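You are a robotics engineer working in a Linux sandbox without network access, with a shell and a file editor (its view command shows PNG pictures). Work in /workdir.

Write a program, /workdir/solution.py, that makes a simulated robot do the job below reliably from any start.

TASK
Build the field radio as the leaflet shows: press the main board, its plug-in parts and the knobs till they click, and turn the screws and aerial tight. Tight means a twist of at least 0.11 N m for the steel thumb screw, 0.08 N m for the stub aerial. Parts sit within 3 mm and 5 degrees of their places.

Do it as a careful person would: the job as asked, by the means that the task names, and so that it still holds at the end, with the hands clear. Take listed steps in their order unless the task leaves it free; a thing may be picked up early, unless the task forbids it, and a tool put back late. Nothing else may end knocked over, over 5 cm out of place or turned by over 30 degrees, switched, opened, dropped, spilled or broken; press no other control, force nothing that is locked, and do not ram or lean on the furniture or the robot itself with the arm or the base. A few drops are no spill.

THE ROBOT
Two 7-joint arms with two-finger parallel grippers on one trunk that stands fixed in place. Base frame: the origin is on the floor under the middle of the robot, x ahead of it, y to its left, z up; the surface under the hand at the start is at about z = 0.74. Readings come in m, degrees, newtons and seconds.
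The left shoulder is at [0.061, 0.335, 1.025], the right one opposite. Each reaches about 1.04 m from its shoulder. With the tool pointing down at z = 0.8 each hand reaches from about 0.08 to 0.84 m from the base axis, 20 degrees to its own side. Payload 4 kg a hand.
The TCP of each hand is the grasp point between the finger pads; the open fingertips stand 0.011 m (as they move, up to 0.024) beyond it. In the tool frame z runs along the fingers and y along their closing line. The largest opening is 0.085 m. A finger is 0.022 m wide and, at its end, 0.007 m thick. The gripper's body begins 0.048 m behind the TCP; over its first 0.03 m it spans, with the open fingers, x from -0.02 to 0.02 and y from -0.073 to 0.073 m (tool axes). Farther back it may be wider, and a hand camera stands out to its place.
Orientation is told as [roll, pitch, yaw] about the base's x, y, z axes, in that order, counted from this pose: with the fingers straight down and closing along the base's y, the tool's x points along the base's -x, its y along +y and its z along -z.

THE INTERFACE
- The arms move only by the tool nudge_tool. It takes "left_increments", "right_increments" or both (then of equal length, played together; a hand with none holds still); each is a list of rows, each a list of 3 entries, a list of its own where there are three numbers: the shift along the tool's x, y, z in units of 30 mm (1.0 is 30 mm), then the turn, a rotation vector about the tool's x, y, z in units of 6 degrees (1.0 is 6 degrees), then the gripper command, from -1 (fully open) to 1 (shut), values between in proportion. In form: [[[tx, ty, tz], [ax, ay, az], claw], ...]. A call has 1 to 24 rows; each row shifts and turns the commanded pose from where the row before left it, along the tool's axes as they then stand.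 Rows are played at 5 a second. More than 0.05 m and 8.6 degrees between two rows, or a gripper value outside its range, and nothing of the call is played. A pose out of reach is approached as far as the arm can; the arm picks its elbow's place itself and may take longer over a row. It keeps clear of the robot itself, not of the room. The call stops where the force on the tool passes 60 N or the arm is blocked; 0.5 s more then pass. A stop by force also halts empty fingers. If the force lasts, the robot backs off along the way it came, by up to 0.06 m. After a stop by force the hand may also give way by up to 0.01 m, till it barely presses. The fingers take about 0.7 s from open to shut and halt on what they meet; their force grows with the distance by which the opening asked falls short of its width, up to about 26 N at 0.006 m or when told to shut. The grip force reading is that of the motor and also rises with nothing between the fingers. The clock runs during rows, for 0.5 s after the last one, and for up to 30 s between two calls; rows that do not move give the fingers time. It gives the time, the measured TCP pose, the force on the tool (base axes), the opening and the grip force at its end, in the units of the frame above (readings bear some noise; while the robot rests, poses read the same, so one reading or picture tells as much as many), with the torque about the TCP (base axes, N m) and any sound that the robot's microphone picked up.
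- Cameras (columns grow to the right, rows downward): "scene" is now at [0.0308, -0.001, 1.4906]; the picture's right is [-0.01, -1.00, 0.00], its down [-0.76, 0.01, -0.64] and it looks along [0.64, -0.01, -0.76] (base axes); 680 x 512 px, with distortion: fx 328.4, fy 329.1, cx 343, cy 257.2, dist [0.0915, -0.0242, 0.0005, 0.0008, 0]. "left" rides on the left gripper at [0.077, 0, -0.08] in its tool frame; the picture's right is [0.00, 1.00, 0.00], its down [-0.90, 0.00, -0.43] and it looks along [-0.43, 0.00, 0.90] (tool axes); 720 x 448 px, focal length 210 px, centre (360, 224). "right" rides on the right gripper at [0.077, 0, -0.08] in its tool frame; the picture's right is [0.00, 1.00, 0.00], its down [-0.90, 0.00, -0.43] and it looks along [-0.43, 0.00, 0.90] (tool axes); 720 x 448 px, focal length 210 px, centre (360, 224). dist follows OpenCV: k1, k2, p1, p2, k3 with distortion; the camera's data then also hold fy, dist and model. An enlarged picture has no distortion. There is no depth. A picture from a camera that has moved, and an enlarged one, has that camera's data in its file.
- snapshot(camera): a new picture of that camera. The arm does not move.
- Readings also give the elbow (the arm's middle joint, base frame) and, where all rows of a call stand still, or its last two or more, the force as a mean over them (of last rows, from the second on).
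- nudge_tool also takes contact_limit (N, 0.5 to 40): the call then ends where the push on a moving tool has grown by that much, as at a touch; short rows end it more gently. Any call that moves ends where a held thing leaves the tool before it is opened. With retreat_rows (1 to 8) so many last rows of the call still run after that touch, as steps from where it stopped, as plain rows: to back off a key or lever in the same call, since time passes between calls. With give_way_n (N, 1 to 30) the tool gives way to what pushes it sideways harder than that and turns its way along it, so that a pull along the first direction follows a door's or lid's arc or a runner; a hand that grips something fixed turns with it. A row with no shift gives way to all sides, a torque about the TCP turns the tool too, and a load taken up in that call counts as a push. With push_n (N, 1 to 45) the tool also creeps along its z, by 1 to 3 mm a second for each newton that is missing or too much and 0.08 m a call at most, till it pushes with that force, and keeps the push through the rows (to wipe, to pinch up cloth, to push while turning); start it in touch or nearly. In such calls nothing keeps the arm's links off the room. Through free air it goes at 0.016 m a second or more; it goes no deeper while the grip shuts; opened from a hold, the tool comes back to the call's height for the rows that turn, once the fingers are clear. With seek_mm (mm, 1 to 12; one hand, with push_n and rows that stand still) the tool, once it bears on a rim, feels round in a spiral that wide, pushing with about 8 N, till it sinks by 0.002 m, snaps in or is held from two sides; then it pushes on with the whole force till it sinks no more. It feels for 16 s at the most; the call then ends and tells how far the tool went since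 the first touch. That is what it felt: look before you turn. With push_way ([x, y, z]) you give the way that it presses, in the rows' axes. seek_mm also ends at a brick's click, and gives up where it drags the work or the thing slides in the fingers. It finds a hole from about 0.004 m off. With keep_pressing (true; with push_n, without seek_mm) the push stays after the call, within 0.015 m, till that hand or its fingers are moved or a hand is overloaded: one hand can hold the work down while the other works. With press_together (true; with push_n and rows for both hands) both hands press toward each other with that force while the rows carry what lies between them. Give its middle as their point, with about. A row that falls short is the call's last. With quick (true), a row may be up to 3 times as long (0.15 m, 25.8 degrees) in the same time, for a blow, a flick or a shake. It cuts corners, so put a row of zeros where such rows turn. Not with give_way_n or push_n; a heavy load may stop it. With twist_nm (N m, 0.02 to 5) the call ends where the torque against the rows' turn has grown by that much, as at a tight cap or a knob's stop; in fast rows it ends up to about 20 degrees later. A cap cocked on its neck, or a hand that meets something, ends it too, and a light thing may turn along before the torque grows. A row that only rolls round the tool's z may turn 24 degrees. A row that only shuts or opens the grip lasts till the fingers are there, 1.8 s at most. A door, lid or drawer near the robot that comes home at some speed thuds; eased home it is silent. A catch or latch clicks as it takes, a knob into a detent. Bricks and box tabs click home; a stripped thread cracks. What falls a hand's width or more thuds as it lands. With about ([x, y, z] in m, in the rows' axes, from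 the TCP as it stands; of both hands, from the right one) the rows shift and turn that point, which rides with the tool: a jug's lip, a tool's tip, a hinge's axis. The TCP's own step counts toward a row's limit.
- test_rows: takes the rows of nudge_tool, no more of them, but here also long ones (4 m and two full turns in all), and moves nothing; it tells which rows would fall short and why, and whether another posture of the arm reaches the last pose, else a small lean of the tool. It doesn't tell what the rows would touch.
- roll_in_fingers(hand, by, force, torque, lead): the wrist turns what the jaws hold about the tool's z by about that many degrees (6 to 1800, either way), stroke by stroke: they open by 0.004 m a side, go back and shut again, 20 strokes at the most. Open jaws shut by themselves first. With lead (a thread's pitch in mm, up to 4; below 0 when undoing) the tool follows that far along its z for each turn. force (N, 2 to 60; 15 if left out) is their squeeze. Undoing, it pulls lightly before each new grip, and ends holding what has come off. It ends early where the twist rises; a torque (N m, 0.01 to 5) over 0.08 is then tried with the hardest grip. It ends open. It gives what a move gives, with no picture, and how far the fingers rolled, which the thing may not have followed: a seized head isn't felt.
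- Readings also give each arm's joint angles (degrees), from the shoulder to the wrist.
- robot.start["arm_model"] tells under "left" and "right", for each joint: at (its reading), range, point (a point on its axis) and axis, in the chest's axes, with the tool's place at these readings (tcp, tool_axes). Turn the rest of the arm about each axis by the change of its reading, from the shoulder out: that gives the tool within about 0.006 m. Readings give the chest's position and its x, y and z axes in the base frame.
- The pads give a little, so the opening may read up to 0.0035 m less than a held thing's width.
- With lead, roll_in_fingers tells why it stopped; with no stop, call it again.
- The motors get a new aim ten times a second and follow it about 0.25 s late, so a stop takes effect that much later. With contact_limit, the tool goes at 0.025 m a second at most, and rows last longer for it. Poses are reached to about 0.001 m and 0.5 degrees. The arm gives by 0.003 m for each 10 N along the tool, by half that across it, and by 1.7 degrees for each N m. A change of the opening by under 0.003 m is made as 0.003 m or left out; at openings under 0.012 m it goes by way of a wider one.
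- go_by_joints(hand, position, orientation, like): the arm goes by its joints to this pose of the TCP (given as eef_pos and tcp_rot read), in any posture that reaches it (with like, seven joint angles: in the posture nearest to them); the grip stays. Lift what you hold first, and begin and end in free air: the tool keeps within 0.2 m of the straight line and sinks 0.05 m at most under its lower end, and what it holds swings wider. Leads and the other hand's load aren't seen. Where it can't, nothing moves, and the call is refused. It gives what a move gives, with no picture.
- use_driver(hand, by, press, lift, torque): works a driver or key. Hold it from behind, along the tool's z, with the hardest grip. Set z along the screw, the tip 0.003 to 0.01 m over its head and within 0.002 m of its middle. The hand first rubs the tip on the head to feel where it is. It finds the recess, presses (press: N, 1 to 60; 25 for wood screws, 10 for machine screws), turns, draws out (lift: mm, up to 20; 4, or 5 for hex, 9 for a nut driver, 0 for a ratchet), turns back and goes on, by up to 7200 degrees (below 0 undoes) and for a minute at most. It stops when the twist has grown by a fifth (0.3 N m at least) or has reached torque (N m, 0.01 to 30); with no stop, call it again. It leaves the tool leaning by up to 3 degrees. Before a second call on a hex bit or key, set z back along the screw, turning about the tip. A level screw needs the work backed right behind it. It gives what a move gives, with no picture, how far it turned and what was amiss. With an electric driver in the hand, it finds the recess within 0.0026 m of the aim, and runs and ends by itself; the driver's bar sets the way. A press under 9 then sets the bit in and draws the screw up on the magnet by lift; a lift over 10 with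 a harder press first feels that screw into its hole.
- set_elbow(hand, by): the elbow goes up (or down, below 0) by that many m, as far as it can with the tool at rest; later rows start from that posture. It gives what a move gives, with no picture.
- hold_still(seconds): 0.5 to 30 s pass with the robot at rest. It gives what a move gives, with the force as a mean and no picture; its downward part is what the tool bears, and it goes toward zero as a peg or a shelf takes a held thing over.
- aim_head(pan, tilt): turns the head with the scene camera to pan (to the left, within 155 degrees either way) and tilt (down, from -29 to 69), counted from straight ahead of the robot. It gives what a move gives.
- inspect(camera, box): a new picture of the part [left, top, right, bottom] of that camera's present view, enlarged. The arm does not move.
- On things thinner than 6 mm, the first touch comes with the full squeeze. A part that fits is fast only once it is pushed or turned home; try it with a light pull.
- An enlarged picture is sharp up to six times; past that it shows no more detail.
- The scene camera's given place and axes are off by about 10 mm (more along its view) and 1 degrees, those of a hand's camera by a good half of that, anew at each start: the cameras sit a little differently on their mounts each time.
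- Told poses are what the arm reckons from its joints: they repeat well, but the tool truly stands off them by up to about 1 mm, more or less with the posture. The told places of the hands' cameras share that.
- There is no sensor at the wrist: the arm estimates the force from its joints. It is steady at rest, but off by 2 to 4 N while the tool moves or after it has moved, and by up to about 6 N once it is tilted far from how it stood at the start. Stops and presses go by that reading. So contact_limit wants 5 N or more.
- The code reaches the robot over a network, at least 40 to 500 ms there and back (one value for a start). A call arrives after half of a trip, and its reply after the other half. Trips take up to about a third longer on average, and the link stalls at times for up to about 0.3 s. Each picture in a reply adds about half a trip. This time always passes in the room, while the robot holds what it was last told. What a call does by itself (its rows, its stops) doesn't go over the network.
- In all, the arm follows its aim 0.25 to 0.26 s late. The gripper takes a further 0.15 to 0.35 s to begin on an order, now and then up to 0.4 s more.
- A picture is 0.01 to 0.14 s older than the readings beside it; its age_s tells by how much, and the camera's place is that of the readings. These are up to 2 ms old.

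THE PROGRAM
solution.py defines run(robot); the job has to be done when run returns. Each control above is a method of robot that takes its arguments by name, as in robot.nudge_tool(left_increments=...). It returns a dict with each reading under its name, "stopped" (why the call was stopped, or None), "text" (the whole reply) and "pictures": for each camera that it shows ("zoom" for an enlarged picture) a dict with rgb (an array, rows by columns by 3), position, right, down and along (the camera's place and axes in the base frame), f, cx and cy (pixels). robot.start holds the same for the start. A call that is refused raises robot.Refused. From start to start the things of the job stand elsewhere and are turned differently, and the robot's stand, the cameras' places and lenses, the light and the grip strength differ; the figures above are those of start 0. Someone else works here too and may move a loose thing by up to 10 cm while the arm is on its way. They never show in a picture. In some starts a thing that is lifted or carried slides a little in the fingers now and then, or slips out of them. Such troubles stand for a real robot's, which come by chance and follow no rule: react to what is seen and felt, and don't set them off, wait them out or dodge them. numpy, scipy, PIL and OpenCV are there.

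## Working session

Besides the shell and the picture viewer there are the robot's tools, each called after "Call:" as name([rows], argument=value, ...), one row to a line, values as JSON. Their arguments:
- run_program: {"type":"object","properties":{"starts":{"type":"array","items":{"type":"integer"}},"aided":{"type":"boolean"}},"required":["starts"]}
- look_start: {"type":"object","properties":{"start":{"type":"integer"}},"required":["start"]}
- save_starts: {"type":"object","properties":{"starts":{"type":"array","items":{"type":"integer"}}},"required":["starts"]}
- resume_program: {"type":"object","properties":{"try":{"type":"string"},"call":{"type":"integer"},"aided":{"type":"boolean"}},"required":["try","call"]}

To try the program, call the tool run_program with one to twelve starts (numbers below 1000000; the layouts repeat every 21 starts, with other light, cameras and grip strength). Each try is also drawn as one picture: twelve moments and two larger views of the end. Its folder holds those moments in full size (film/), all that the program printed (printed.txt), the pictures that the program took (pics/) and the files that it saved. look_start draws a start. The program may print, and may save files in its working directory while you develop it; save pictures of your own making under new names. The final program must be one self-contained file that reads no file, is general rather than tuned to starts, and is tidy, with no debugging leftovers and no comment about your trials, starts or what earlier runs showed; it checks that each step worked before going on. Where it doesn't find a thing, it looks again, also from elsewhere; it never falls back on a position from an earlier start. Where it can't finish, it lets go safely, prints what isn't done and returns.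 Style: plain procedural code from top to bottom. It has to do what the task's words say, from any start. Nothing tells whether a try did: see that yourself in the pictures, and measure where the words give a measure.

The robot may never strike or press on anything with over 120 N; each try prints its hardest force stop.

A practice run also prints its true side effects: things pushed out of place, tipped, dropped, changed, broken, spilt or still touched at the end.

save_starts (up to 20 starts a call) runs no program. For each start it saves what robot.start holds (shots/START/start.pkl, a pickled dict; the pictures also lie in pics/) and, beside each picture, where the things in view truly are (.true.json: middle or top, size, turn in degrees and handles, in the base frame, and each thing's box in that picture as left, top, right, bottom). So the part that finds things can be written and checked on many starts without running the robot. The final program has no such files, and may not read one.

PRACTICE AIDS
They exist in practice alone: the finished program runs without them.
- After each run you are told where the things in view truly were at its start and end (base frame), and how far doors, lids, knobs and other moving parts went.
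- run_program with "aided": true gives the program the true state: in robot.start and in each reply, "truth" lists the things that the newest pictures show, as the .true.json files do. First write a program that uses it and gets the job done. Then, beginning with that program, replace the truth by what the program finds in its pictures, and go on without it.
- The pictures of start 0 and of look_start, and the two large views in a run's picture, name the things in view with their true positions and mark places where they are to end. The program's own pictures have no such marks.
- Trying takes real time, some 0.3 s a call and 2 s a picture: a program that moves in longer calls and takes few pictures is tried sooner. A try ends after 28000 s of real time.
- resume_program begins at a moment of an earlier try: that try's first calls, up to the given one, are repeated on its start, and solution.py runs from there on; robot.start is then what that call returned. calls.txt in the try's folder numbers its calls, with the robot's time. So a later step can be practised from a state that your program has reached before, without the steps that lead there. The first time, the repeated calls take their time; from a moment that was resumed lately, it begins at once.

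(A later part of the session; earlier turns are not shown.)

```bash
cd /workdir && cat src/g_plan.py
```

```text
# ---------------------------------------------------------------- planning how to take a thing to its place

# Where each thing may be pinched: the middle, the closing line, the width, and how poor a hold that is.
PINCHES = {
    'board': [((5, 0, 6), Y, 17.7, 0)],
    'lid': [((-5, 10, 30), Y, 12.2, 0)],
    'display': [((0, 0, 13), Y, 22, 0), ((0, 0, 13), X, 34, 0), ((0, 0, 7.8), Y, 28, 1.5), ((0, 0, 7.8), X, 38, 1.5)],
    'processor': [((0, -12, 13), X, 18, 5), ((0, 0, 7.8), Y, 40, 1), ((0, 0, 7.8), X, 24, 1)],
    'tuner': [((0, 0, 12.5), Y, 18, 0), ((0, 0, 12.5), X, 14.7, 0), ((0, 0, 7.8), Y, 30, 1.5), ((0, 0, 7.8), X, 21, 1.5)],
    'crystal': [((0, 0, 11.5), Y, 21, 0), ((0, 0, 11.5), X, 13, 0), ((0, 0, 8), Z, 16, 2)],
    'buzzer': [((0, 0, 12.3), apply(spin(way), Y), 15, 0) for way in (0, 30, 60)] + [((0, 0, 9), Y, 15, 0.7)],
    'battery': [((0, 0, 12), Y, 48, 0), ((0, 0, 12), X, 26, 0), ((0, 0, 9), Z, 18, 0.5)],
    'shield': [((0, 0, 13), Y, 40, 0), ((0, 0, 13), X, 30, 0)],
    'screw': [((0, 0, 20), Y, 20, 0)],
    'knob': [((0, 0, 8), Y, 22.3, 0)],
    'aerial': [((0, 0, 37), Y, 14, 0)]}
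STEEPEST = {'screw': 12, 'aerial': 12, 'lid': 12, 'board': 22, 'buzzer': 25}
TORQUES = {'screw': 0.16, 'aerial': 0.12}
TIGHT, ROOMY = 7, 14
REGRIP = 5.0
SHOVE = 10


def grips_by(m, pinches):
    """Tool poses in a thing's frame that pinch it cleanly, with their widths and costs."""
    points = np.vstack([m['edges'][:, 0], m['corners']])
    pitches = np.r_[np.arange(0, 360, 10), 175, 185]
    across, depth = grid((-5, -2.5, 0, 2.5, 5), (2, 3.5, 5, 8)).T
    grips, widths, costs = [], [], []
    for middle, line, width, cost in pinches:
        tip = fingertip(width)
        frames = (pose(middle) @ swing(Y, line) @ turn(np.outer(pitches, Y)))[:, None] @ spin([0, 180])
        for frame in frames.reshape(-1, 4, 4):
            tools = frame @ pose(np.c_[across, 0 * depth, depth - tip])
            x, y, z = np.moveaxis(apply(inverse(tools), points), -1, 0)
            clean = ~np.any((np.abs(x) < 12) & (z < tip + 0.8) & (np.abs(y) > width / 2 + 0.4) | (z < -45), 1)
            grips.extend(tools[clean])
            widths.extend([width] * clean.sum())
            costs.extend((cost + 0.4 * (across / 5) ** 2 + 9 / depth ** 2)[clean])
    return np.array(grips), np.array(widths), np.array(costs)


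@functools.cache
def grips_of(kind):
    return grips_by(MODELS[kind], PINCHES[kind])


def twins_of(m, T):
    return T @ spin(np.arange(m['fold']) * 360 / m['fold'])


def ways_to_rest(kind):
    """The directions of a thing's frame that point up when it lies at rest."""
    if kind in UPRIGHT:
        return Z[None]
    if kind in ('screw', 'aerial', 'knob', 'buzzer'):
        return np.array([X, -X, Z, -Z][:{'screw': 2, 'aerial': 3}.get(kind, 4)])
    m = MODELS[kind]
    planes = planes_of(ConvexHull(m['corners']))
    steady = np.ones(len(planes), bool)
    for weight in m['faces'][:, 0].mean(0) + np.r_[np.eye(3), -np.eye(3)] * 1.5:
        feet = weight - (planes @ np.r_[weight, 1])[:, None] * planes[:, :3]
        steady &= depth_in(planes, feet) > -0.01
    return -planes[steady | (kind == 'crystal') & (np.abs(planes[:, :2]).max(1) > 0.999), :3]


def free_spots(job, thing):
    """Places along the mat with room for a thing and the fingers round it."""
    level, relief = job['mat'][2, 3], relief_of(job, thing)
    radius = np.linalg.norm(thing['model']['size'][:2]) / 2
    room = cv2.distanceTransform(np.uint8(relief < level + 1), cv2.DIST_L2, 5)
    bare = cv2.distanceTransform(np.uint8((relief > level - 1) & job['bare mat']), cv2.DIST_L2, 5) > radius + 10
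    merit = np.where(bare, room.clip(max=radius + 60), 0) - 0.1 * np.abs(np.arange(PLAN_SIZE[0]) + PLAN_CORNER[0] - 600)[:, None]
    spots = []
    for first in range(0, PLAN_SIZE[1], 125):
        band = merit[:, first:first + 125]
        cell = np.add(np.unravel_index(band.argmax(), band.shape), (0, first))
        if bare[tuple(cell)] and room[tuple(cell)] > radius + 12:
            spots.append(np.r_[PLAN_CORNER + cell, level])
    return np.reshape(spots, (-1, 3))


def laid_out(job, thing, ups):
    """The poses of a thing on the free spots, with one of these directions of its frame pointing up."""
    return (pose(free_spots(job, thing))[:, None] @ laid_down(thing['model'], ups, 30)).reshape(-1, 4, 4)


def resting_places(job, thing):
    """Poses on the mat, or for screws in the bar, where a thing can be put down for a new grip."""
    kind, relief = thing['kind'], relief_of(job, thing)
    holes = [T for T in perches(job, kind) if relief[cells_of(apply(T, rod(22, 0, 0)))].max() < T[2, 3] + 10]
    places = np.concatenate([laid_out(job, thing, ways_to_rest(kind)), *(twins_of(thing['model'], T) for T in holes)])
    for point in job['spoilt']:
        places = places[np.linalg.norm(places[:, :3, 3] - point, axis=1) > 40]
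    return places


def leaned(hand, tools):
    """Tool poses tipped about their fingertips toward the shoulder, as far as the arm's length demands."""
    for _ in range(3):
        arm = arm_of(hand, shift(z=25) @ tools)
        angle = np.degrees((np.linalg.norm(arm, axis=-1) - REACH + 2).clip(0) / WRIST)
        tools = about(turn(unit(np.cross(tools[..., :3, 2], arm)) * angle[..., None]), apply(tools, 20 * Z)) @ tools
    return tools


def askew(kind, grips, leeway):
    """How ill these grips serve to press or turn a thing home."""
    tilt = angle_between(grips[:, :3, 2], -Z)
    cost = np.where(tilt < STEEPEST.get(kind, 60) + leeway, (tilt / 32) ** 2, np.inf)
    if kind in TORQUES:
        x, _, z = apply(inverse(grips), PINCHES[kind][0][0]).T
        cost += 0.4 * tilt + 0.5 * x ** 2 + 0.2 * np.abs(z - 19)
    return cost


def strain(job, hand, tools):
    """How awkward these tool poses are for an arm; infinite where it can't take them."""
    lean = lean_of(tools)
    cost = (lean / 32) ** 2 + (roll_of(hand, tools) / 150) ** 4 + 0.3 * ~in_reach(hand, tools, 15)
    cost[(lean > 61) | ~in_reach(hand, tools) | ~in_reach(hand, shift(z=25) @ tools)] = np.inf
    for T in job['beyond'][hand]:
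        alike = np.sum(tools[:, :3, :3] * T[:3, :3], (1, 2)) > 2.85
        cost[alike & (np.linalg.norm(tools[:, :3, 3] - T[:3, 3], axis=1) < 120)] = np.inf
    return cost


def picking(job, hand, tools):
    """Tool poses for a pick, leaned at need, and their costs; a lean that tips the closing line is the worse."""
    tipped = leaned(hand, tools)
    angle, skew = (angle_between(tipped[:, :3, axis], tools[:, :3, axis]) for axis in (2, 1))
    return tipped, strain(job, hand, tipped) + np.where(angle < 20, 0.4 * angle + 0.6 * skew, np.inf)


def room_round(job, thing):
    """The relief without a thing, padded by several margins, and the thing's own."""
    relief = relief_of(job, thing)
    room = {by: padded(relief, by) for by in range(4)}
    room['own'] = np.zeros_like(relief)
    if thing['pose'] is not None:
        np.maximum.at(room['own'], *imprint(thing['model'], thing['pose']))
    return room


def crowding(room, tools, widths, descending):
    """0 where the fingers have room to spare at these poses, more the less they have, infinite where they don't fit."""
    def clear(i, *checks):
        for relief, part, spare, margin in checks:
            i = i.copy()
            for width in np.unique(widths[i]):
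                j = i & (widths == width)
                i[j] = clearance(room[relief], apply(tools[j], gripper_points(width + spare)[part])) > margin
        return i

    fits = clear(np.ones(len(tools), bool), (0, 0, 0, 0.3), (0, 0, TIGHT, 0.3), (1, 1, TIGHT, 0))
    safe = clear(fits, (1, 0, 0, 0.8), (1, 0, TIGHT, 0.8), (3, 1, TIGHT, 1.5))
    roomy = clear(safe, (2, 0, ROOMY, 1.3), (3, 1, ROOMY, 3), *[('own', 0, ROOMY, 0.5)] * int(descending))
    fits = roomy | clear(fits & ~roomy, *[('own', 0, TIGHT, 0.5)] * int(descending))
    return np.select([roomy, safe & fits, fits], [0, 1, 5], np.inf)


def cheapest_route(table, costs, resting):
    """The (station, hand, grip) entries along the cheapest way from a start to a seat, and its cost.

    The table's stations are the starts, then a slice of resting places, then the seats.
    """
    onward = np.where(np.arange(len(table)) < resting.stop, np.inf, 0).astype(np.float32)
    direct = finish = table[resting.stop:].min(0) + costs
    for regrips in range(4):
        total = table[:resting.start] + finish
        if regrips == 3 or total.min() < REGRIP * (regrips + 1):
            break
        onward[resting] = REGRIP + (table[resting] + finish).min((1, 2), initial=np.inf)
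        finish = np.minimum(direct, (table[resting] + onward[resting, None, None]).min(0, initial=np.inf) + costs)
    station, hand, grip = np.unravel_index(total.argmin(), total.shape)
    route = [(station, hand, grip)]
    while np.isfinite(total.min()) and len(route) < 10:
        station = (table[:, hand, grip] + onward).argmin()
        route.append((station, hand, grip))
        if station >= resting.stop:
            break
        hand, grip = np.unravel_index((table[station] + finish).argmin(), finish.shape)
        route.append((station, hand, grip))
    return route, total.min()


def plan_by(job, thing, room, rests, seats, hand):
    """The best first move of a way from where a thing is to one of the seats, resting on the way at need."""
    kind = thing['kind']
    grips, widths, costs = grips_of(kind)
    holding = thing['pose'] is None
    if holding:
        count = len(grips) * (len(rests) > 0)
        grips = np.concatenate([inverse(job['held'][hand][1])[None], grips[:count]])
        widths, costs = np.r_[round(opening_of(job, hand)), widths[:count]], np.r_[0, costs[:count]]
    first = pose()[None] if holding else twins_of(thing['model'], thing['pose'])
    stations, resting = np.concatenate([first, rests, seats]), slice(len(first), len(first) + len(rests))
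    seating = askew(kind, grips, 8 * (holding & (np.arange(len(grips)) == 0)))
    detour = gap(stations, tool_of(job, hand) if holding else first[0])[0] + gap(stations, seats[0])[0]
    table = np.full((len(stations), 2, len(grips)), np.inf, np.float32)
    for (s, station), (h, name) in itertools.product(enumerate(stations), enumerate(HANDS)):
        g = (grips[:, :3, 2] @ station[2, :3] < -0.48) & (np.isfinite(seating) | (s < resting.stop))
        if s >= resting.start:
            table[s, h, g] = strain(job, name, station @ grips[g]) + (detour[s] / 1500 if s < resting.stop else seating[g])
        elif not holding:
            tools, table[s, h, g] = picking(job, name, station @ grips[g])
            if hand:
                table[s, h, g] += gap(tools, tool_of(job, name))[1].clip(max=90) / 90 if name == hand else 2
    checked = np.zeros(table.shape, bool)
    if holding:
        table[resting.stop:, :, 0] *= 0.5
        table[:, 1 - HANDS.index(hand), 0] = np.inf
        table[0, HANDS.index(hand), 0] = 0
        checked[0] = True
    while True:
        route, cost = cheapest_route(table, np.float32(costs), resting)
        if not np.isfinite(cost):
            return {'cost': np.inf}
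        if all(checked[entry] for entry in route):
            break
        for s, h, g in route:
            if not checked[s, h, g]:
                alike = np.sum(grips[:, :3, :3] * grips[g, :3, :3], (1, 2)) > 2.85
                g = np.flatnonzero(alike & ~checked[s, h] & np.isfinite(table[s, h]))
                tools = leaned(HANDS[h], stations[s] @ grips[g]) if s < resting.start else stations[s] @ grips[g]
                table[s, h, g] += crowding(room, tools, widths[g], s < resting.start)
                checked[s, h, g] = True
    (start, h, g), (end, _, _) = route[:2]
    tool = leaned(HANDS[h], stations[start] @ grips[g])
    log('route', kind, round(float(cost), 1), [(HANDS[h], stations[s, :3, 3].round().tolist(), round(float(lean_of(stations[s] @ grips[g])))) for s, h, g in route]) #dev
    return {'cost': cost, 'hand': HANDS[h], 'tool': tool, 'grip': grips[g], 'width': widths[g],
            'start': stations[start], 'goal': stations[end], 'seated': end >= resting.stop, 'rough': False}


def plan_roughly(job, thing, room, hand):
    """A level pinch across the whole of a hemmed-in thing, which serves only to move it to a free spot."""
    corners, T, pinches = thing['model']['corners'], thing['pose'], []
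    for line in apply(inverse(pose(axes=T[:3, :3])) @ spin(np.arange(0, 180, 12)), Y):
        along = corners @ line
        near, far = corners[along < along.min() + 1].mean(0), corners[along > along.max() - 1].mean(0)
        pinches.append(((near + far) / 2, line, round(np.ptp(along)), (angle_between(far - near, line) / 10) ** 2))
    grips, widths, costs = grips_by(thing['model'], [pinch for pinch in pinches if pinch[2] < 70])
    places, plans = laid_out(job, thing, T[2:3, :3]), [{'cost': np.inf}]
    for name in HANDS * (len(places) > 0):
        tools, cost = picking(job, name, T @ grips)
        cost += costs + 2 * (name != hand)
        i = np.argsort(cost)[:min(3000, np.isfinite(cost).sum())]
        cost[i] += crowding(room, tools[i], widths[i], True)
        for g in i[np.argsort(cost[i])[:1]]:
            onward = strain(job, name, places @ grips[g]) + crowding(room, places @ grips[g], np.full(len(places), widths[g]), False)
            plans.append({'cost': cost[g] + onward.min(), 'hand': name, 'tool': tools[g], 'grip': grips[g], 'width': widths[g],
                          'start': T, 'goal': places[onward.argmin()], 'seated': False, 'rough': True})
    log('route', thing['kind'], 'ROUGH', [(round(p['cost'], 1), p.get('width')) for p in plans], [(plan['hand'], plan['goal'][:3, 3].round().tolist(), round(float(lean_of(plan['tool'])))) for plan in plans[1:]]) #dev
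    return min(plans, key=lambda plan: plan['cost'])


def plan_shove(job, thing, room):
    """A level push with the shut fingers that gives a hemmed-in thing more room; its stroke is None where no push would help."""
    skin, middle = apply(thing['pose'], thing['model']['faces'][:, 0]), middle_of(thing)
    free = cv2.distanceTransform(np.uint8((room[0] < skin[:, 2].min() + 4) & job['bench']), cv2.DIST_L2, 5)
    fingers, plans = np.vstack(gripper_points(0)), []
    for axes, hand in itertools.product(spin(np.arange(0, 360, 15)) @ DOWN, HANDS):
        way = axes[:3, 1]
        along = (skin - middle) @ way
        tools, cost = picking(job, hand, pose(middle + np.outer(np.linspace(along.min() - 10, 0, 8), way) + fingertip(0) * Z) @ axes)
        lift = 1.5 - clearance(room[1], apply(tools, fingers)).min()
        touched = along[skin[:, 2] > middle[2] + lift + 2]
        gain = (free[cells_of(middle + SHOVE * way)] - free[cells_of(middle)]) * (len(touched) > 5)
        plans.append({'cost': cost[0] - gain, 'hand': hand, 'tool': shift(z=lift) @ tools[0],
                      'stroke': way * (SHOVE + 3 + touched.min() - along.min()) if gain > 3 and np.isfinite(cost[0]) else None})
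    log('route', thing['kind'], 'SHOVE', [(p['hand'], round(p['cost'], 1), p['tool'][:3, 3].round(1), p['stroke']) for p in sorted(plans, key=lambda p: p['cost'])[:1]]) #dev
    return min(plans, key=lambda plan: plan['cost'])


def plan_for(job, thing, seats, hand=None):
    """How to go on with a thing that lies loose or is held by the hand."""
    room = room_round(job, thing)
    plan = plan_by(job, thing, room, np.zeros((0, 4, 4)), seats, hand)
    if plan['cost'] > REGRIP + 4:
        plan = plan_by(job, thing, room, resting_places(job, thing), seats, hand)
    if not np.isfinite(plan['cost']):
        if thing['pose'] is None:
            forget_setbacks(job)
            raise Trouble(f"there is no way to bring the {thing['kind']} to its place")
        plan = plan_roughly(job, thing, room, hand)
    if not np.isfinite(plan['cost']):
        return plan_shove(job, thing, room)
    plan['spare'] = TIGHT if crowding(room, plan['tool'][None], plan['width'][None], True)[0] else ROOMY
    return plan
```

Call:
run_program(starts=[27,28,37,22,26,30,34,60], aided=true)

```text
start 27: the program ran to its end; ended at 1531 s after 738 calls; force stops 0; side effects: none; picture: runs/023_start27/film.png
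truly, at the start (base frame, m): orange battery middle [0.57, 0.434, 0.761], turned 25.0 degrees; radio lid middle [0.77, 0.45, 0.78], turned -90.0 degrees; green main board middle [0.645, 0.445, 0.771], turned -90.0 degrees; red tuner module middle [0.799, 0.022, 0.76], turned 0.0 degrees; blue processor module middle [0.64, -0.157, 0.76], turned -85.0 degrees; purple display module middle [0.717, -0.277, 0.75], turned 127.0 degrees; silver crystal middle [0.775, -0.195, 0.758], turned 15.0 degrees; black buzzer middle [0.807, -0.115, 0.761], turned 37.0 degrees; tin shield middle [0.503, 0.186, 0.758], turned 83.0 degrees; steel thumb screw middle [0.553, 0.018, 0.762], turned -34.0 degrees; steel thumb screw middle [0.59, -0.092, 0.762], turned 91.0 degrees; steel thumb screw middle [0.526, -0.143, 0.762], turned -47.0 degrees; steel thumb screw middle [0.639, -0.22, 0.762], turned 63.0 degrees; black radio knob middle [0.654, 0.029, 0.761], turned -22.0 degrees; black radio knob middle [0.624, -0.015, 0.761], turned 131.0 degrees; black radio knob middle [0.608, 0.105, 0.761], turned 140.0 degrees
truly, at the end (base frame, m): orange battery middle [0.707, 0.083, 0.765], turned -90.0 degrees; radio lid middle [0.706, 0.17, 0.802], turned -90.0 degrees; blue processor module middle [0.716, 0.2, 0.774], turned -89.0 degrees; purple display module middle [0.716, 0.126, 0.774], turned -90.0 degrees; silver crystal middle [0.716, 0.177, 0.773], turned -90.0 degrees; black buzzer middle [0.716, 0.157, 0.774], turned -2.0 degrees; tin shield middle [0.716, 0.234, 0.775], turned -90.0 degrees; steel thumb screw middle [0.656, 0.07, 0.8], turned -51.0 degrees; steel thumb screw middle [0.756, 0.07, 0.8], turned 51.0 degrees; steel thumb screw middle [0.656, 0.27, 0.8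], turned 158.0 degrees; steel thumb screw middle [0.756, 0.27, 0.8], turned 2.0 degrees; black radio knob middle [0.668, 0.178, 0.802], turned 40.0 degrees; black radio knob middle [0.668, 0.228, 0.802], turned 151.0 degrees; black radio knob middle [0.668, 0.128, 0.802], turned 148.0 degrees; stub aerial middle [0.714, 0.088, 0.842], turned -90.0 degrees; teal t-shirt middle [0.629, 0.785, 0.778], its own corners (two of the hem, then the upper outer ends) [[0.638, 0.907, 0.746], [0.619, 0.759, 0.745], [0.686, 0.779, 0.745], [0.653, 0.823, 0.75]], the middle of its top edge [0.655, 0.827, 0.77], 18% lying open
The radio is built.

start 28: the program ran to its end; ended at 1928 s after 890 calls; force stops 0; side effects: none; picture: runs/023_start28/film.png
truly, at the start (base frame, m): orange battery middle [0.57, 0.108, 0.761], turned -87.0 degrees; radio lid middle [0.77, 0.35, 0.78], turned -90.0 degrees; green main board middle [0.645, 0.345, 0.771], turned -90.0 degrees; red tuner module middle [0.595, -0.229, 0.76], turned -157.0 degrees; blue processor module middle [0.741, -0.189, 0.763], turned 159.0 degrees; purple display module middle [0.714, -0.1, 0.761], turned -131.0 degrees; silver crystal middle [0.527, 0.01, 0.758], turned 60.0 degrees; black buzzer middle [0.801, -0.228, 0.761], turned 137.0 degrees; tin shield middle [0.812, 0.001, 0.762], turned 133.0 degrees; steel thumb screw middle [0.507, -0.01, 0.748], turned -62.0 degrees; steel thumb screw middle [0.592, -0.134, 0.762], turned 58.0 degrees; steel thumb screw middle [0.664, -0.278, 0.762], turned -107.0 degrees; steel thumb screw middle [0.726, -0.335, 0.762], turned 86.0 degrees; black radio knob middle [0.64, -0.182, 0.761], turned 71.0 degrees; black radio knob middle [0.495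, -0.181, 0.751], turned -88.0 degrees; black radio knob middle [0.817, -0.355, 0.761], turned 151.0 degrees
truly, at the end (base frame, m): orange battery middle [0.705, -0.018, 0.765], turned -89.0 degrees; radio lid middle [0.705, 0.068, 0.802], turned -90.0 degrees; red tuner module middle [0.715, 0.133, 0.773], turned -90.0 degrees; blue processor module middle [0.715, 0.099, 0.774], turned -90.0 degrees; purple display module middle [0.715, 0.025, 0.774], turned -90.0 degrees; silver crystal middle [0.715, 0.076, 0.773], turned -90.0 degrees; black buzzer middle [0.715, 0.056, 0.774], turned -180.0 degrees; tin shield middle [0.715, 0.133, 0.775], turned 90.0 degrees; steel thumb screw middle [0.755, -0.031, 0.8], turned 155.0 degrees; steel thumb screw middle [0.755, 0.169, 0.8], turned 77.0 degrees; steel thumb screw middle [0.655, 0.169, 0.8], turned -119.0 degrees; steel thumb screw middle [0.655, -0.031, 0.8], turned 40.0 degrees; black radio knob middle [0.667, 0.027, 0.802], turned 90.0 degrees; black radio knob middle [0.667, 0.077, 0.802], turned 120.0 degrees; black radio knob middle [0.667, 0.127, 0.802], turned -127.0 degrees; stub aerial middle [0.713, -0.014, 0.842], turned -57.0 degrees
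Trouble: the tuner is not where it was.
Trouble: the fingers missed the crystal.
Trouble: the screw is not where it was.
The radio is built.

start 37: the program ran to its end; ended at 1513 s after 825 calls; force stops 0; side effects: none; picture: runs/023_start37/film.png
truly, at the start (base frame, m): orange battery middle [0.561, 0.039, 0.761], turned 86.0 degrees; radio lid middle [0.77, 0.4, 0.78], turned -90.0 degrees; green main board middle [0.645, 0.395, 0.771], turned -90.0 degrees; red tuner module middle [0.799, 0.046, 0.76], turned -168.0 degrees; blue processor module middle [0.842, -0.155, 0.76], turned -31.0 degrees; purple display module middle [0.699, -0.188, 0.761], turned 99.0 degrees; silver crystal middle [0.603, 0.158, 0.758], turned 54.0 degrees; black buzzer middle [0.667, -0.082, 0.761], turned -47.0 degrees; tin shield middle [0.783, -0.289, 0.762], turned -159.0 degrees; steel thumb screw middle [0.521, -0.104, 0.762], turned -150.0 degrees; steel thumb screw middle [0.573, -0.026, 0.762], turned -72.0 degrees; steel thumb screw middle [0.567, 0.113, 0.762], turned 31.0 degrees; steel thumb screw middle [0.633, -0.223, 0.762], turned 31.0 degrees; black radio knob middle [0.649, -0.02, 0.761], turned -92.0 degrees; black radio knob middle [0.503, -0.035, 0.751], turned -88.0 degrees; black radio knob middle [0.732, -0.046, 0.761], turned 51.0 degrees
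truly, at the end (base frame, m): orange battery middle [0.707, 0.034, 0.765], turned 89.0 degrees; radio lid middle [0.706, 0.121, 0.802], turned -90.0 degrees; green main board middle [0.716, 0.133, 0.767], turned -90.0 degrees; red tuner module middle [0.716, 0.185, 0.773], turned -90.0 degrees; purple display module middle [0.716, 0.076, 0.774], turned -90.0 degrees; silver crystal middle [0.716, 0.128, 0.773], turned -90.0 degrees; black buzzer middle [0.716, 0.108, 0.774], turned -89.0 degrees; tin shield middle [0.716, 0.185, 0.775], turned 90.0 degrees; steel thumb screw middle [0.756, 0.021, 0.8], turned 133.0 degrees; steel thumb screw middle [0.656, 0.021, 0.8], turned 135.0 degrees; steel thumb screw middle [0.656, 0.221, 0.8], turned 146.0 degrees; steel thumb screw middle [0.756, 0.221, 0.8], turned 96.0 degrees; black radio knob middle [0.668, 0.179, 0.802], turned -25.0 degrees; black radio knob middle [0.668, 0.129, 0.802], turned 108.0 degrees; black radio knob middle [0.668, 0.079, 0.802], turned 20.0 degrees; stub aerial middle [0.714, 0.039, 0.842], turned -35.0 degrees
Trouble: the crystal slipped out of the fingers.
The radio is built.

start 22: the program ran to its end; ended at 1261 s after 675 calls; force stops 0; side effects: none; picture: runs/023_start22/film.png
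truly, at the start (base frame, m): orange battery middle [0.583, 0.332, 0.761], turned 176.0 degrees; radio lid middle [0.77, 0.3, 0.78], turned -90.0 degrees; green main board middle [0.645, 0.295, 0.771], turned -90.0 degrees; red tuner module middle [0.556, -0.058, 0.76], turned -25.0 degrees; blue processor module middle [0.811, -0.093, 0.76], turned -125.0 degrees; purple display module middle [0.841, -0.329, 0.761], turned 127.0 degrees; silver crystal middle [0.543, 0.024, 0.758], turned -172.0 degrees; tin shield middle [0.506, -0.314, 0.759], turned -77.0 degrees; steel thumb screw middle [0.567, -0.165, 0.767], turned -90.0 degrees; steel thumb screw middle [0.519, -0.204, 0.762], turned 143.0 degrees; steel thumb screw middle [0.731, -0.387, 0.762], turned 86.0 degrees; steel thumb screw middle [0.587, -0.28, 0.764], turned -21.0 degrees; black radio knob middle [0.613, -0.183, 0.761], turned -58.0 degrees; black radio knob middle [0.593, -0.105, 0.761], turned -19.0 degrees; black radio knob middle [0.717, -0.17, 0.761], turned 162.0 degrees; stub aerial middle [0.68, -0.36, 0.799], turned -90.0 degrees
truly, at the end (base frame, m): orange battery middle [0.705, -0.067, 0.765], turned -90.0 degrees; radio lid middle [0.705, 0.02, 0.802], turned -90.0 degrees; green main board middle [0.716, 0.032, 0.767], turned -90.0 degrees; red tuner module middle [0.716, 0.084, 0.773], turned -91.0 degrees; blue processor module middle [0.716, 0.05, 0.774], turned -89.0 degrees; purple display module middle [0.716, -0.024, 0.774], turned -90.0 degrees; silver crystal middle [0.716, 0.027, 0.773], turned -90.0 degrees; black buzzer middle [0.716, 0.007, 0.774], turned 0.0 degrees; tin shield middle [0.716, 0.084, 0.775], turned -91.0 degrees; steel thumb screw middle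 [0.756, 0.12, 0.8], turned -162.0 degrees; steel thumb screw middle [0.656, 0.12, 0.8], turned 13.0 degrees; steel thumb screw middle [0.656, -0.08, 0.8], turned 13.0 degrees; steel thumb screw middle [0.756, -0.08, 0.8], turned 98.0 degrees; black radio knob middle [0.668, -0.022, 0.802], turned -44.0 degrees; black radio knob middle [0.668, 0.028, 0.802], turned -5.0 degrees; black radio knob middle [0.668, 0.078, 0.802], turned 172.0 degrees
The radio is built.

start 26: the program ran to its end; ended at 1461 s after 775 calls; force stops 0; side effects: none; picture: runs/023_start26/film.png
truly, at the start (base frame, m): orange battery middle [0.568, 0.398, 0.761], turned 138.0 degrees; radio lid middle [0.77, 0.4, 0.78], turned -90.0 degrees; green main board middle [0.645, 0.395, 0.771], turned -90.0 degrees; red tuner module middle [0.806, 0.051, 0.76], turned -120.0 degrees; blue processor module middle [0.804, 0.151, 0.76], turned 124.0 degrees; purple display module middle [0.636, -0.272, 0.761], turned -24.0 degrees; silver crystal middle [0.501, -0.186, 0.749], turned 146.0 degrees; black buzzer middle [0.696, -0.225, 0.761], turned -31.0 degrees; tin shield middle [0.835, -0.261, 0.762], turned -134.0 degrees; steel thumb screw middle [0.513, -0.04, 0.762], turned 154.0 degrees; steel thumb screw middle [0.559, -0.006, 0.762], turned -23.0 degrees; steel thumb screw middle [0.586, 0.088, 0.762], turned -86.0 degrees; steel thumb screw middle [0.716, -0.319, 0.753], turned -101.0 degrees; black radio knob middle [0.635, -0.135, 0.761], turned -159.0 degrees; black radio knob middle [0.591, -0.125, 0.761], turned 127.0 degrees; black radio knob middle [0.76, -0.123, 0.761], turned 106.0 degrees
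truly, at the end (base frame, m): orange battery middle [0.706, 0.031, 0.765], turned 90.0 degrees; radio lid middle [0.706, 0.119, 0.802], turned -90.0 degrees; green main board middle [0.716, 0.131, 0.767], turned -90.0 degrees; red tuner module middle [0.716, 0.183, 0.773], turned -90.0 degrees; blue processor module middle [0.716, 0.149, 0.774], turned -91.0 degrees; purple display module middle [0.716, 0.075, 0.774], turned -90.0 degrees; black buzzer middle [0.716, 0.106, 0.774], turned 89.0 degrees; steel thumb screw middle [0.756, 0.219, 0.8], turned -122.0 degrees; steel thumb screw middle [0.656, 0.219, 0.8], turned -104.0 degrees; steel thumb screw middle [0.656, 0.019, 0.8], turned -33.0 degrees; steel thumb screw middle [0.756, 0.019, 0.8], turned 5.0 degrees; black radio knob middle [0.668, 0.077, 0.802], turned -140.0 degrees; black radio knob middle [0.668, 0.177, 0.802], turned 113.0 degrees; black radio knob middle [0.668, 0.127, 0.802], turned 145.0 degrees; stub aerial middle [0.713, 0.037, 0.842], turned -68.0 degrees; teal t-shirt middle [0.629, 0.735, 0.778], its own corners (two of the hem, then the upper outer ends) [[0.638, 0.857, 0.746], [0.619, 0.709, 0.745], [0.686, 0.729, 0.745], [0.653, 0.773, 0.75]], the middle of its top edge [0.655, 0.777, 0.77], 18% lying open
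Trouble: there is no way to take hold of the crystal.
Trouble: there is no way to take hold of the crystal.
Trouble: there is no way to take hold of the crystal.
Trouble: there is no way to take hold of the crystal.
Trouble: the buzzer is not where it was.
The radio is built.

start 30: the program ran to its end; ended at 2189 s after 968 calls; force stops 0; side effects: none; picture: runs/023_start30/film.png
truly, at the start (base frame, m): orange battery middle [0.569, 0.337, 0.761], turned -94.0 degrees; radio lid middle [0.77, 0.3, 0.78], turned -90.0 degrees; green main board middle [0.645, 0.295, 0.771], turned -90.0 degrees; red tuner module middle [0.608, -0.316, 0.76], turned -110.0 degrees; blue processor module middle [0.848, -0.334, 0.76], turned -85.0 degrees; purple display module middle [0.747, -0.209, 0.761], turned 115.0 degrees; silver crystal middle [0.891, -0.406, 0.746], turned 32.0 degrees; black buzzer middle [0.678, -0.298, 0.761], turned 72.0 degrees; tin shield middle [0.726, -0.357, 0.762], turned -120.0 degrees; steel thumb screw middle [0.653, -0.188, 0.762], turned 27.0 degrees; steel thumb screw middle [0.605, -0.182, 0.762], turned 106.0 degrees; steel thumb screw middle [0.711, -0.123, 0.762], turned -123.0 degrees; steel thumb screw middle [0.738, -0.294, 0.764], turned 17.0 degrees; black radio knob middle [0.659, -0.259, 0.761], turned -45.0 degrees; black radio knob middle [0.526, -0.173, 0.761], turned 77.0 degrees; black radio knob middle [0.565, -0.047, 0.761], turned -80.0 degrees
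truly, at the end (base frame, m): orange battery middle [0.707, -0.068, 0.765], turned -90.0 degrees; radio lid middle [0.705, 0.019, 0.802], turned -89.0 degrees; green main board middle [0.715, 0.032, 0.767], turned -90.0 degrees; blue processor module middle [0.715, 0.05, 0.774], turned -89.0 degrees; purple display module middle [0.716, -0.025, 0.775], turned -91.0 degrees; black buzzer middle [0.715, 0.007, 0.774], turned 179.0 degrees; tin shield middle [0.715, 0.084, 0.775], turned 91.0 degrees; steel thumb screw middle [0.756, -0.08, 0.8], turned -172.0 degrees; steel thumb screw middle [0.656, -0.081, 0.8], turned 37.0 degrees; steel thumb screw middle [0.655, 0.119, 0.8], turned -16.0 degrees; steel thumb screw middle [0.755, 0.12, 0.8], turned 17.0 degrees; black radio knob middle [0.667, 0.077, 0.802], turned 24.0 degrees; black radio knob middle [0.667, 0.027, 0.802], turned 93.0 degrees; black radio knob middle [0.668, -0.023, 0.802], turned -78.0 degrees; stub aerial middle [0.714, -0.063, 0.842], turned -56.0 degrees; teal t-shirt middle [0.629, 0.636, 0.778], its own corners (two of the hem, then the upper outer ends) [[0.637, 0.757, 0.746], [0.618, 0.609, 0.745], [0.686, 0.63, 0.745], [0.653, 0.673, 0.75]], the middle of its top edge [0.655, 0.678, 0.77], 18% lying open
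Trouble: the processor is not in its place.
Trouble: the processor is not where it was.
Trouble: the buzzer is not in its place.
Trouble: the screw slipped out of the fingers.
The radio is built.

start 34: the program ran to its end; ended at 1811 s after 802 calls; force stops 0; side effects: none; picture: runs/023_start34/film.png
truly, at the start (base frame, m): orange battery middle [0.536, 0.199, 0.761], turned -24.0 degrees; radio lid middle [0.77, 0.35, 0.78], turned -90.0 degrees; green main board middle [0.645, 0.345, 0.771], turned -90.0 degrees; red tuner module middle [0.802, 0.129, 0.76], turned 72.0 degrees; blue processor module middle [0.519, -0.328, 0.76], turned 4.0 degrees; purple display module middle [0.801, 0.006, 0.761], turned -77.0 degrees; silver crystal middle [0.552, 0.069, 0.758], turned -24.0 degrees; black buzzer middle [0.568, 0.034, 0.761], turned -167.0 degrees; tin shield middle [0.766, -0.348, 0.762], turned -169.0 degrees; steel thumb screw middle [0.6, -0.124, 0.762], turned 75.0 degrees; steel thumb screw middle [0.616, -0.051, 0.762], turned 2.0 degrees; steel thumb screw middle [0.816, -0.249, 0.762], turned 81.0 degrees; steel thumb screw middle [0.662, -0.244, 0.762], turned 177.0 degrees; black radio knob middle [0.653, -0.158, 0.761], turned -1.0 degrees; black radio knob middle [0.52, -0.18, 0.761], turned -95.0 degrees; black radio knob middle [0.587, -0.345, 0.761], turned 31.0 degrees
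truly, at the end (base frame, m): orange battery middle [0.704, -0.016, 0.765], turned 90.0 degrees; radio lid middle [0.704, 0.07, 0.802], turned -90.0 degrees; green main board middle [0.715, 0.082, 0.767], turned -90.0 degrees; red tuner module middle [0.715, 0.134, 0.773], turned -89.0 degrees; purple display module middle [0.714, 0.026, 0.774], turned -89.0 degrees; silver crystal middle [0.715, 0.077, 0.773], turned -90.0 degrees; black buzzer middle [0.715, 0.057, 0.774], turned -2.0 degrees; tin shield middle [0.715, 0.134, 0.775], turned -90.0 degrees; steel thumb screw middle [0.655, 0.17, 0.8], turned 163.0 degrees; steel thumb screw middle [0.754, -0.03, 0.8], turned 103.0 degrees; steel thumb screw middle [0.755, 0.17, 0.8], turned 76.0 degrees; steel thumb screw middle [0.654, -0.03, 0.8], turned 5.0 degrees; black radio knob middle [0.667, 0.028, 0.802], turned 17.0 degrees; black radio knob middle [0.667, 0.128, 0.802], turned -65.0 degrees; black radio knob middle [0.667, 0.078, 0.802], turned 59.0 degrees; stub aerial middle [0.712, -0.012, 0.842], turned -54.0 degrees
Trouble: the buzzer is not where it was.
The radio is built.

start 60: the program ran to its end; ended at 1821 s after 933 calls; force stops 0; side effects: none; picture: runs/023_start60/film.png
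truly, at the start (base frame, m): orange battery middle [0.517, 0.437, 0.761], turned -136.0 degrees; radio lid middle [0.77, 0.5, 0.78], turned -90.0 degrees; green main board middle [0.645, 0.495, 0.771], turned -90.0 degrees; red tuner module middle [0.757, -0.205, 0.76], turned 143.0 degrees; blue processor module middle [0.824, 0.247, 0.76], turned -13.0 degrees; purple display module middle [0.841, -0.171, 0.761], turned 40.0 degrees; silver crystal middle [0.539, 0.157, 0.758], turned -49.0 degrees; black buzzer middle [0.549, 0.115, 0.761], turned -75.0 degrees; tin shield middle [0.629, -0.094, 0.762], turned 68.0 degrees; steel thumb screw middle [0.651, 0.027, 0.762], turned 127.0 degrees; steel thumb screw middle [0.581, 0.061, 0.762], turned 24.0 degrees; steel thumb screw middle [0.561, 0.212, 0.762], turned -29.0 degrees; steel thumb screw middle [0.493, -0.077, 0.752], turned -164.0 degrees; black radio knob middle [0.484, 0.039, 0.749], turned 172.0 degrees; black radio knob middle [0.604, -0.038, 0.761], turned 47.0 degrees; black radio knob middle [0.745, -0.089, 0.761], turned 117.0 degrees
truly, at the end (base frame, m): orange battery middle [0.706, 0.133, 0.765], turned 90.0 degrees; radio lid middle [0.706, 0.22, 0.802], turned -90.0 degrees; red tuner module middle [0.716, 0.284, 0.773], turned -91.0 degrees; blue processor module middle [0.716, 0.249, 0.774], turned -90.0 degrees; purple display module middle [0.716, 0.176, 0.774], turned -90.0 degrees; silver crystal middle [0.716, 0.227, 0.773], turned -90.0 degrees; black buzzer middle [0.716, 0.207, 0.774], turned 178.0 degrees; tin shield middle [0.716, 0.284, 0.775], turned 90.0 degrees; steel thumb screw middle [0.656, 0.12, 0.8], turned -7.0 degrees; steel thumb screw middle [0.656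, 0.32, 0.8], turned 97.0 degrees; steel thumb screw middle [0.756, 0.32, 0.8], turned -137.0 degrees; steel thumb screw middle [0.756, 0.12, 0.8], turned -170.0 degrees; black radio knob middle [0.668, 0.278, 0.802], turned -106.0 degrees; black radio knob middle [0.668, 0.228, 0.802], turned 55.0 degrees; black radio knob middle [0.668, 0.178, 0.802], turned 138.0 degrees; stub aerial middle [0.713, 0.138, 0.842], turned -44.0 degrees
Trouble: the screw is not where it was.
Trouble: the screw is not where it was.
The radio is built.
```

```bash
cd /workdir && cat lg.sh; grep -n "TROUBLE\|CRASH" runs/023_start*/log.txt | cut -c1-150; W=200 ./lg.sh 023_start26 0 2000 "crystal\|TROUBLE" | head -40
```

```text
#!/bin/bash
# lg.sh run [from] [to] [pattern]
grep -v '^  File\|^    \|^Traceback\|^$' /workdir/runs/$1/log.txt | sed -E "s/(left|right) joints allow a turn about the tool's z of: \[[^]]*\]//g; s/: the force on the tool changed by as much as was asked; the commanded pose now lies on the row's line, as far along as the tool got//; s/nudge_tool //; s/([0-9]\.[0-9]{2})[0-9]+/\1/g; s/\.0,/,/g; s/\.0\]/]/g; s/'//g; s/  +/ /g" | awk -v a=${2:-0} -v b=${3:-99999} '{n=substr($1,2)+0; if(substr($1,1,1)!="[") n=last; last=n; if(n>=a&&n<=b) print}' | grep -E "${4:-.}" | cut -c1-${W:-260}
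runs/023_start26/log.txt:123:[202 345s w873] TROUBLE there is no way to take hold of the crystal
runs/023_start26/log.txt:130:[206 359s w899] TROUBLE there is no way to take hold of the crystal
runs/023_start26/log.txt:137:[210 373s w923] TROUBLE there is no way to take hold of the crystal
runs/023_start26/log.txt:144:[214 385s w955] TROUBLE there is no way to take hold of the crystal
runs/023_start26/log.txt:182:[289 508s w1156] TROUBLE the buzzer is not where it was
runs/023_start28/log.txt:81:[156 294s w733] TROUBLE the tuner is not where it was
runs/023_start28/log.txt:157:[286 562s w1228] TROUBLE the fingers missed the crystal
runs/023_start28/log.txt:402:[648 1316s w2675] TROUBLE the screw is not where it was
runs/023_start30/log.txt:68:[131 276s w629] TROUBLE the processor is not in its place
runs/023_start30/log.txt:72:[135 283s w643] TROUBLE the processor is not where it was
runs/023_start30/log.txt:251:[420 909s w1757] TROUBLE the buzzer is not in its place
runs/023_start30/log.txt:435:[698 1506s w2895] TROUBLE the screw slipped out of the fingers
runs/023_start34/log.txt:149:[251 533s w1125] TROUBLE the buzzer is not where it was
runs/023_start37/log.txt:144:[245 418s w947] TROUBLE the crystal slipped out of the fingers
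runs/023_start60/log.txt:299:[471 831s w1695] TROUBLE the screw is not where it was
runs/023_start60/log.txt:400:[655 1198s w2303] TROUBLE the screw is not where it was
```

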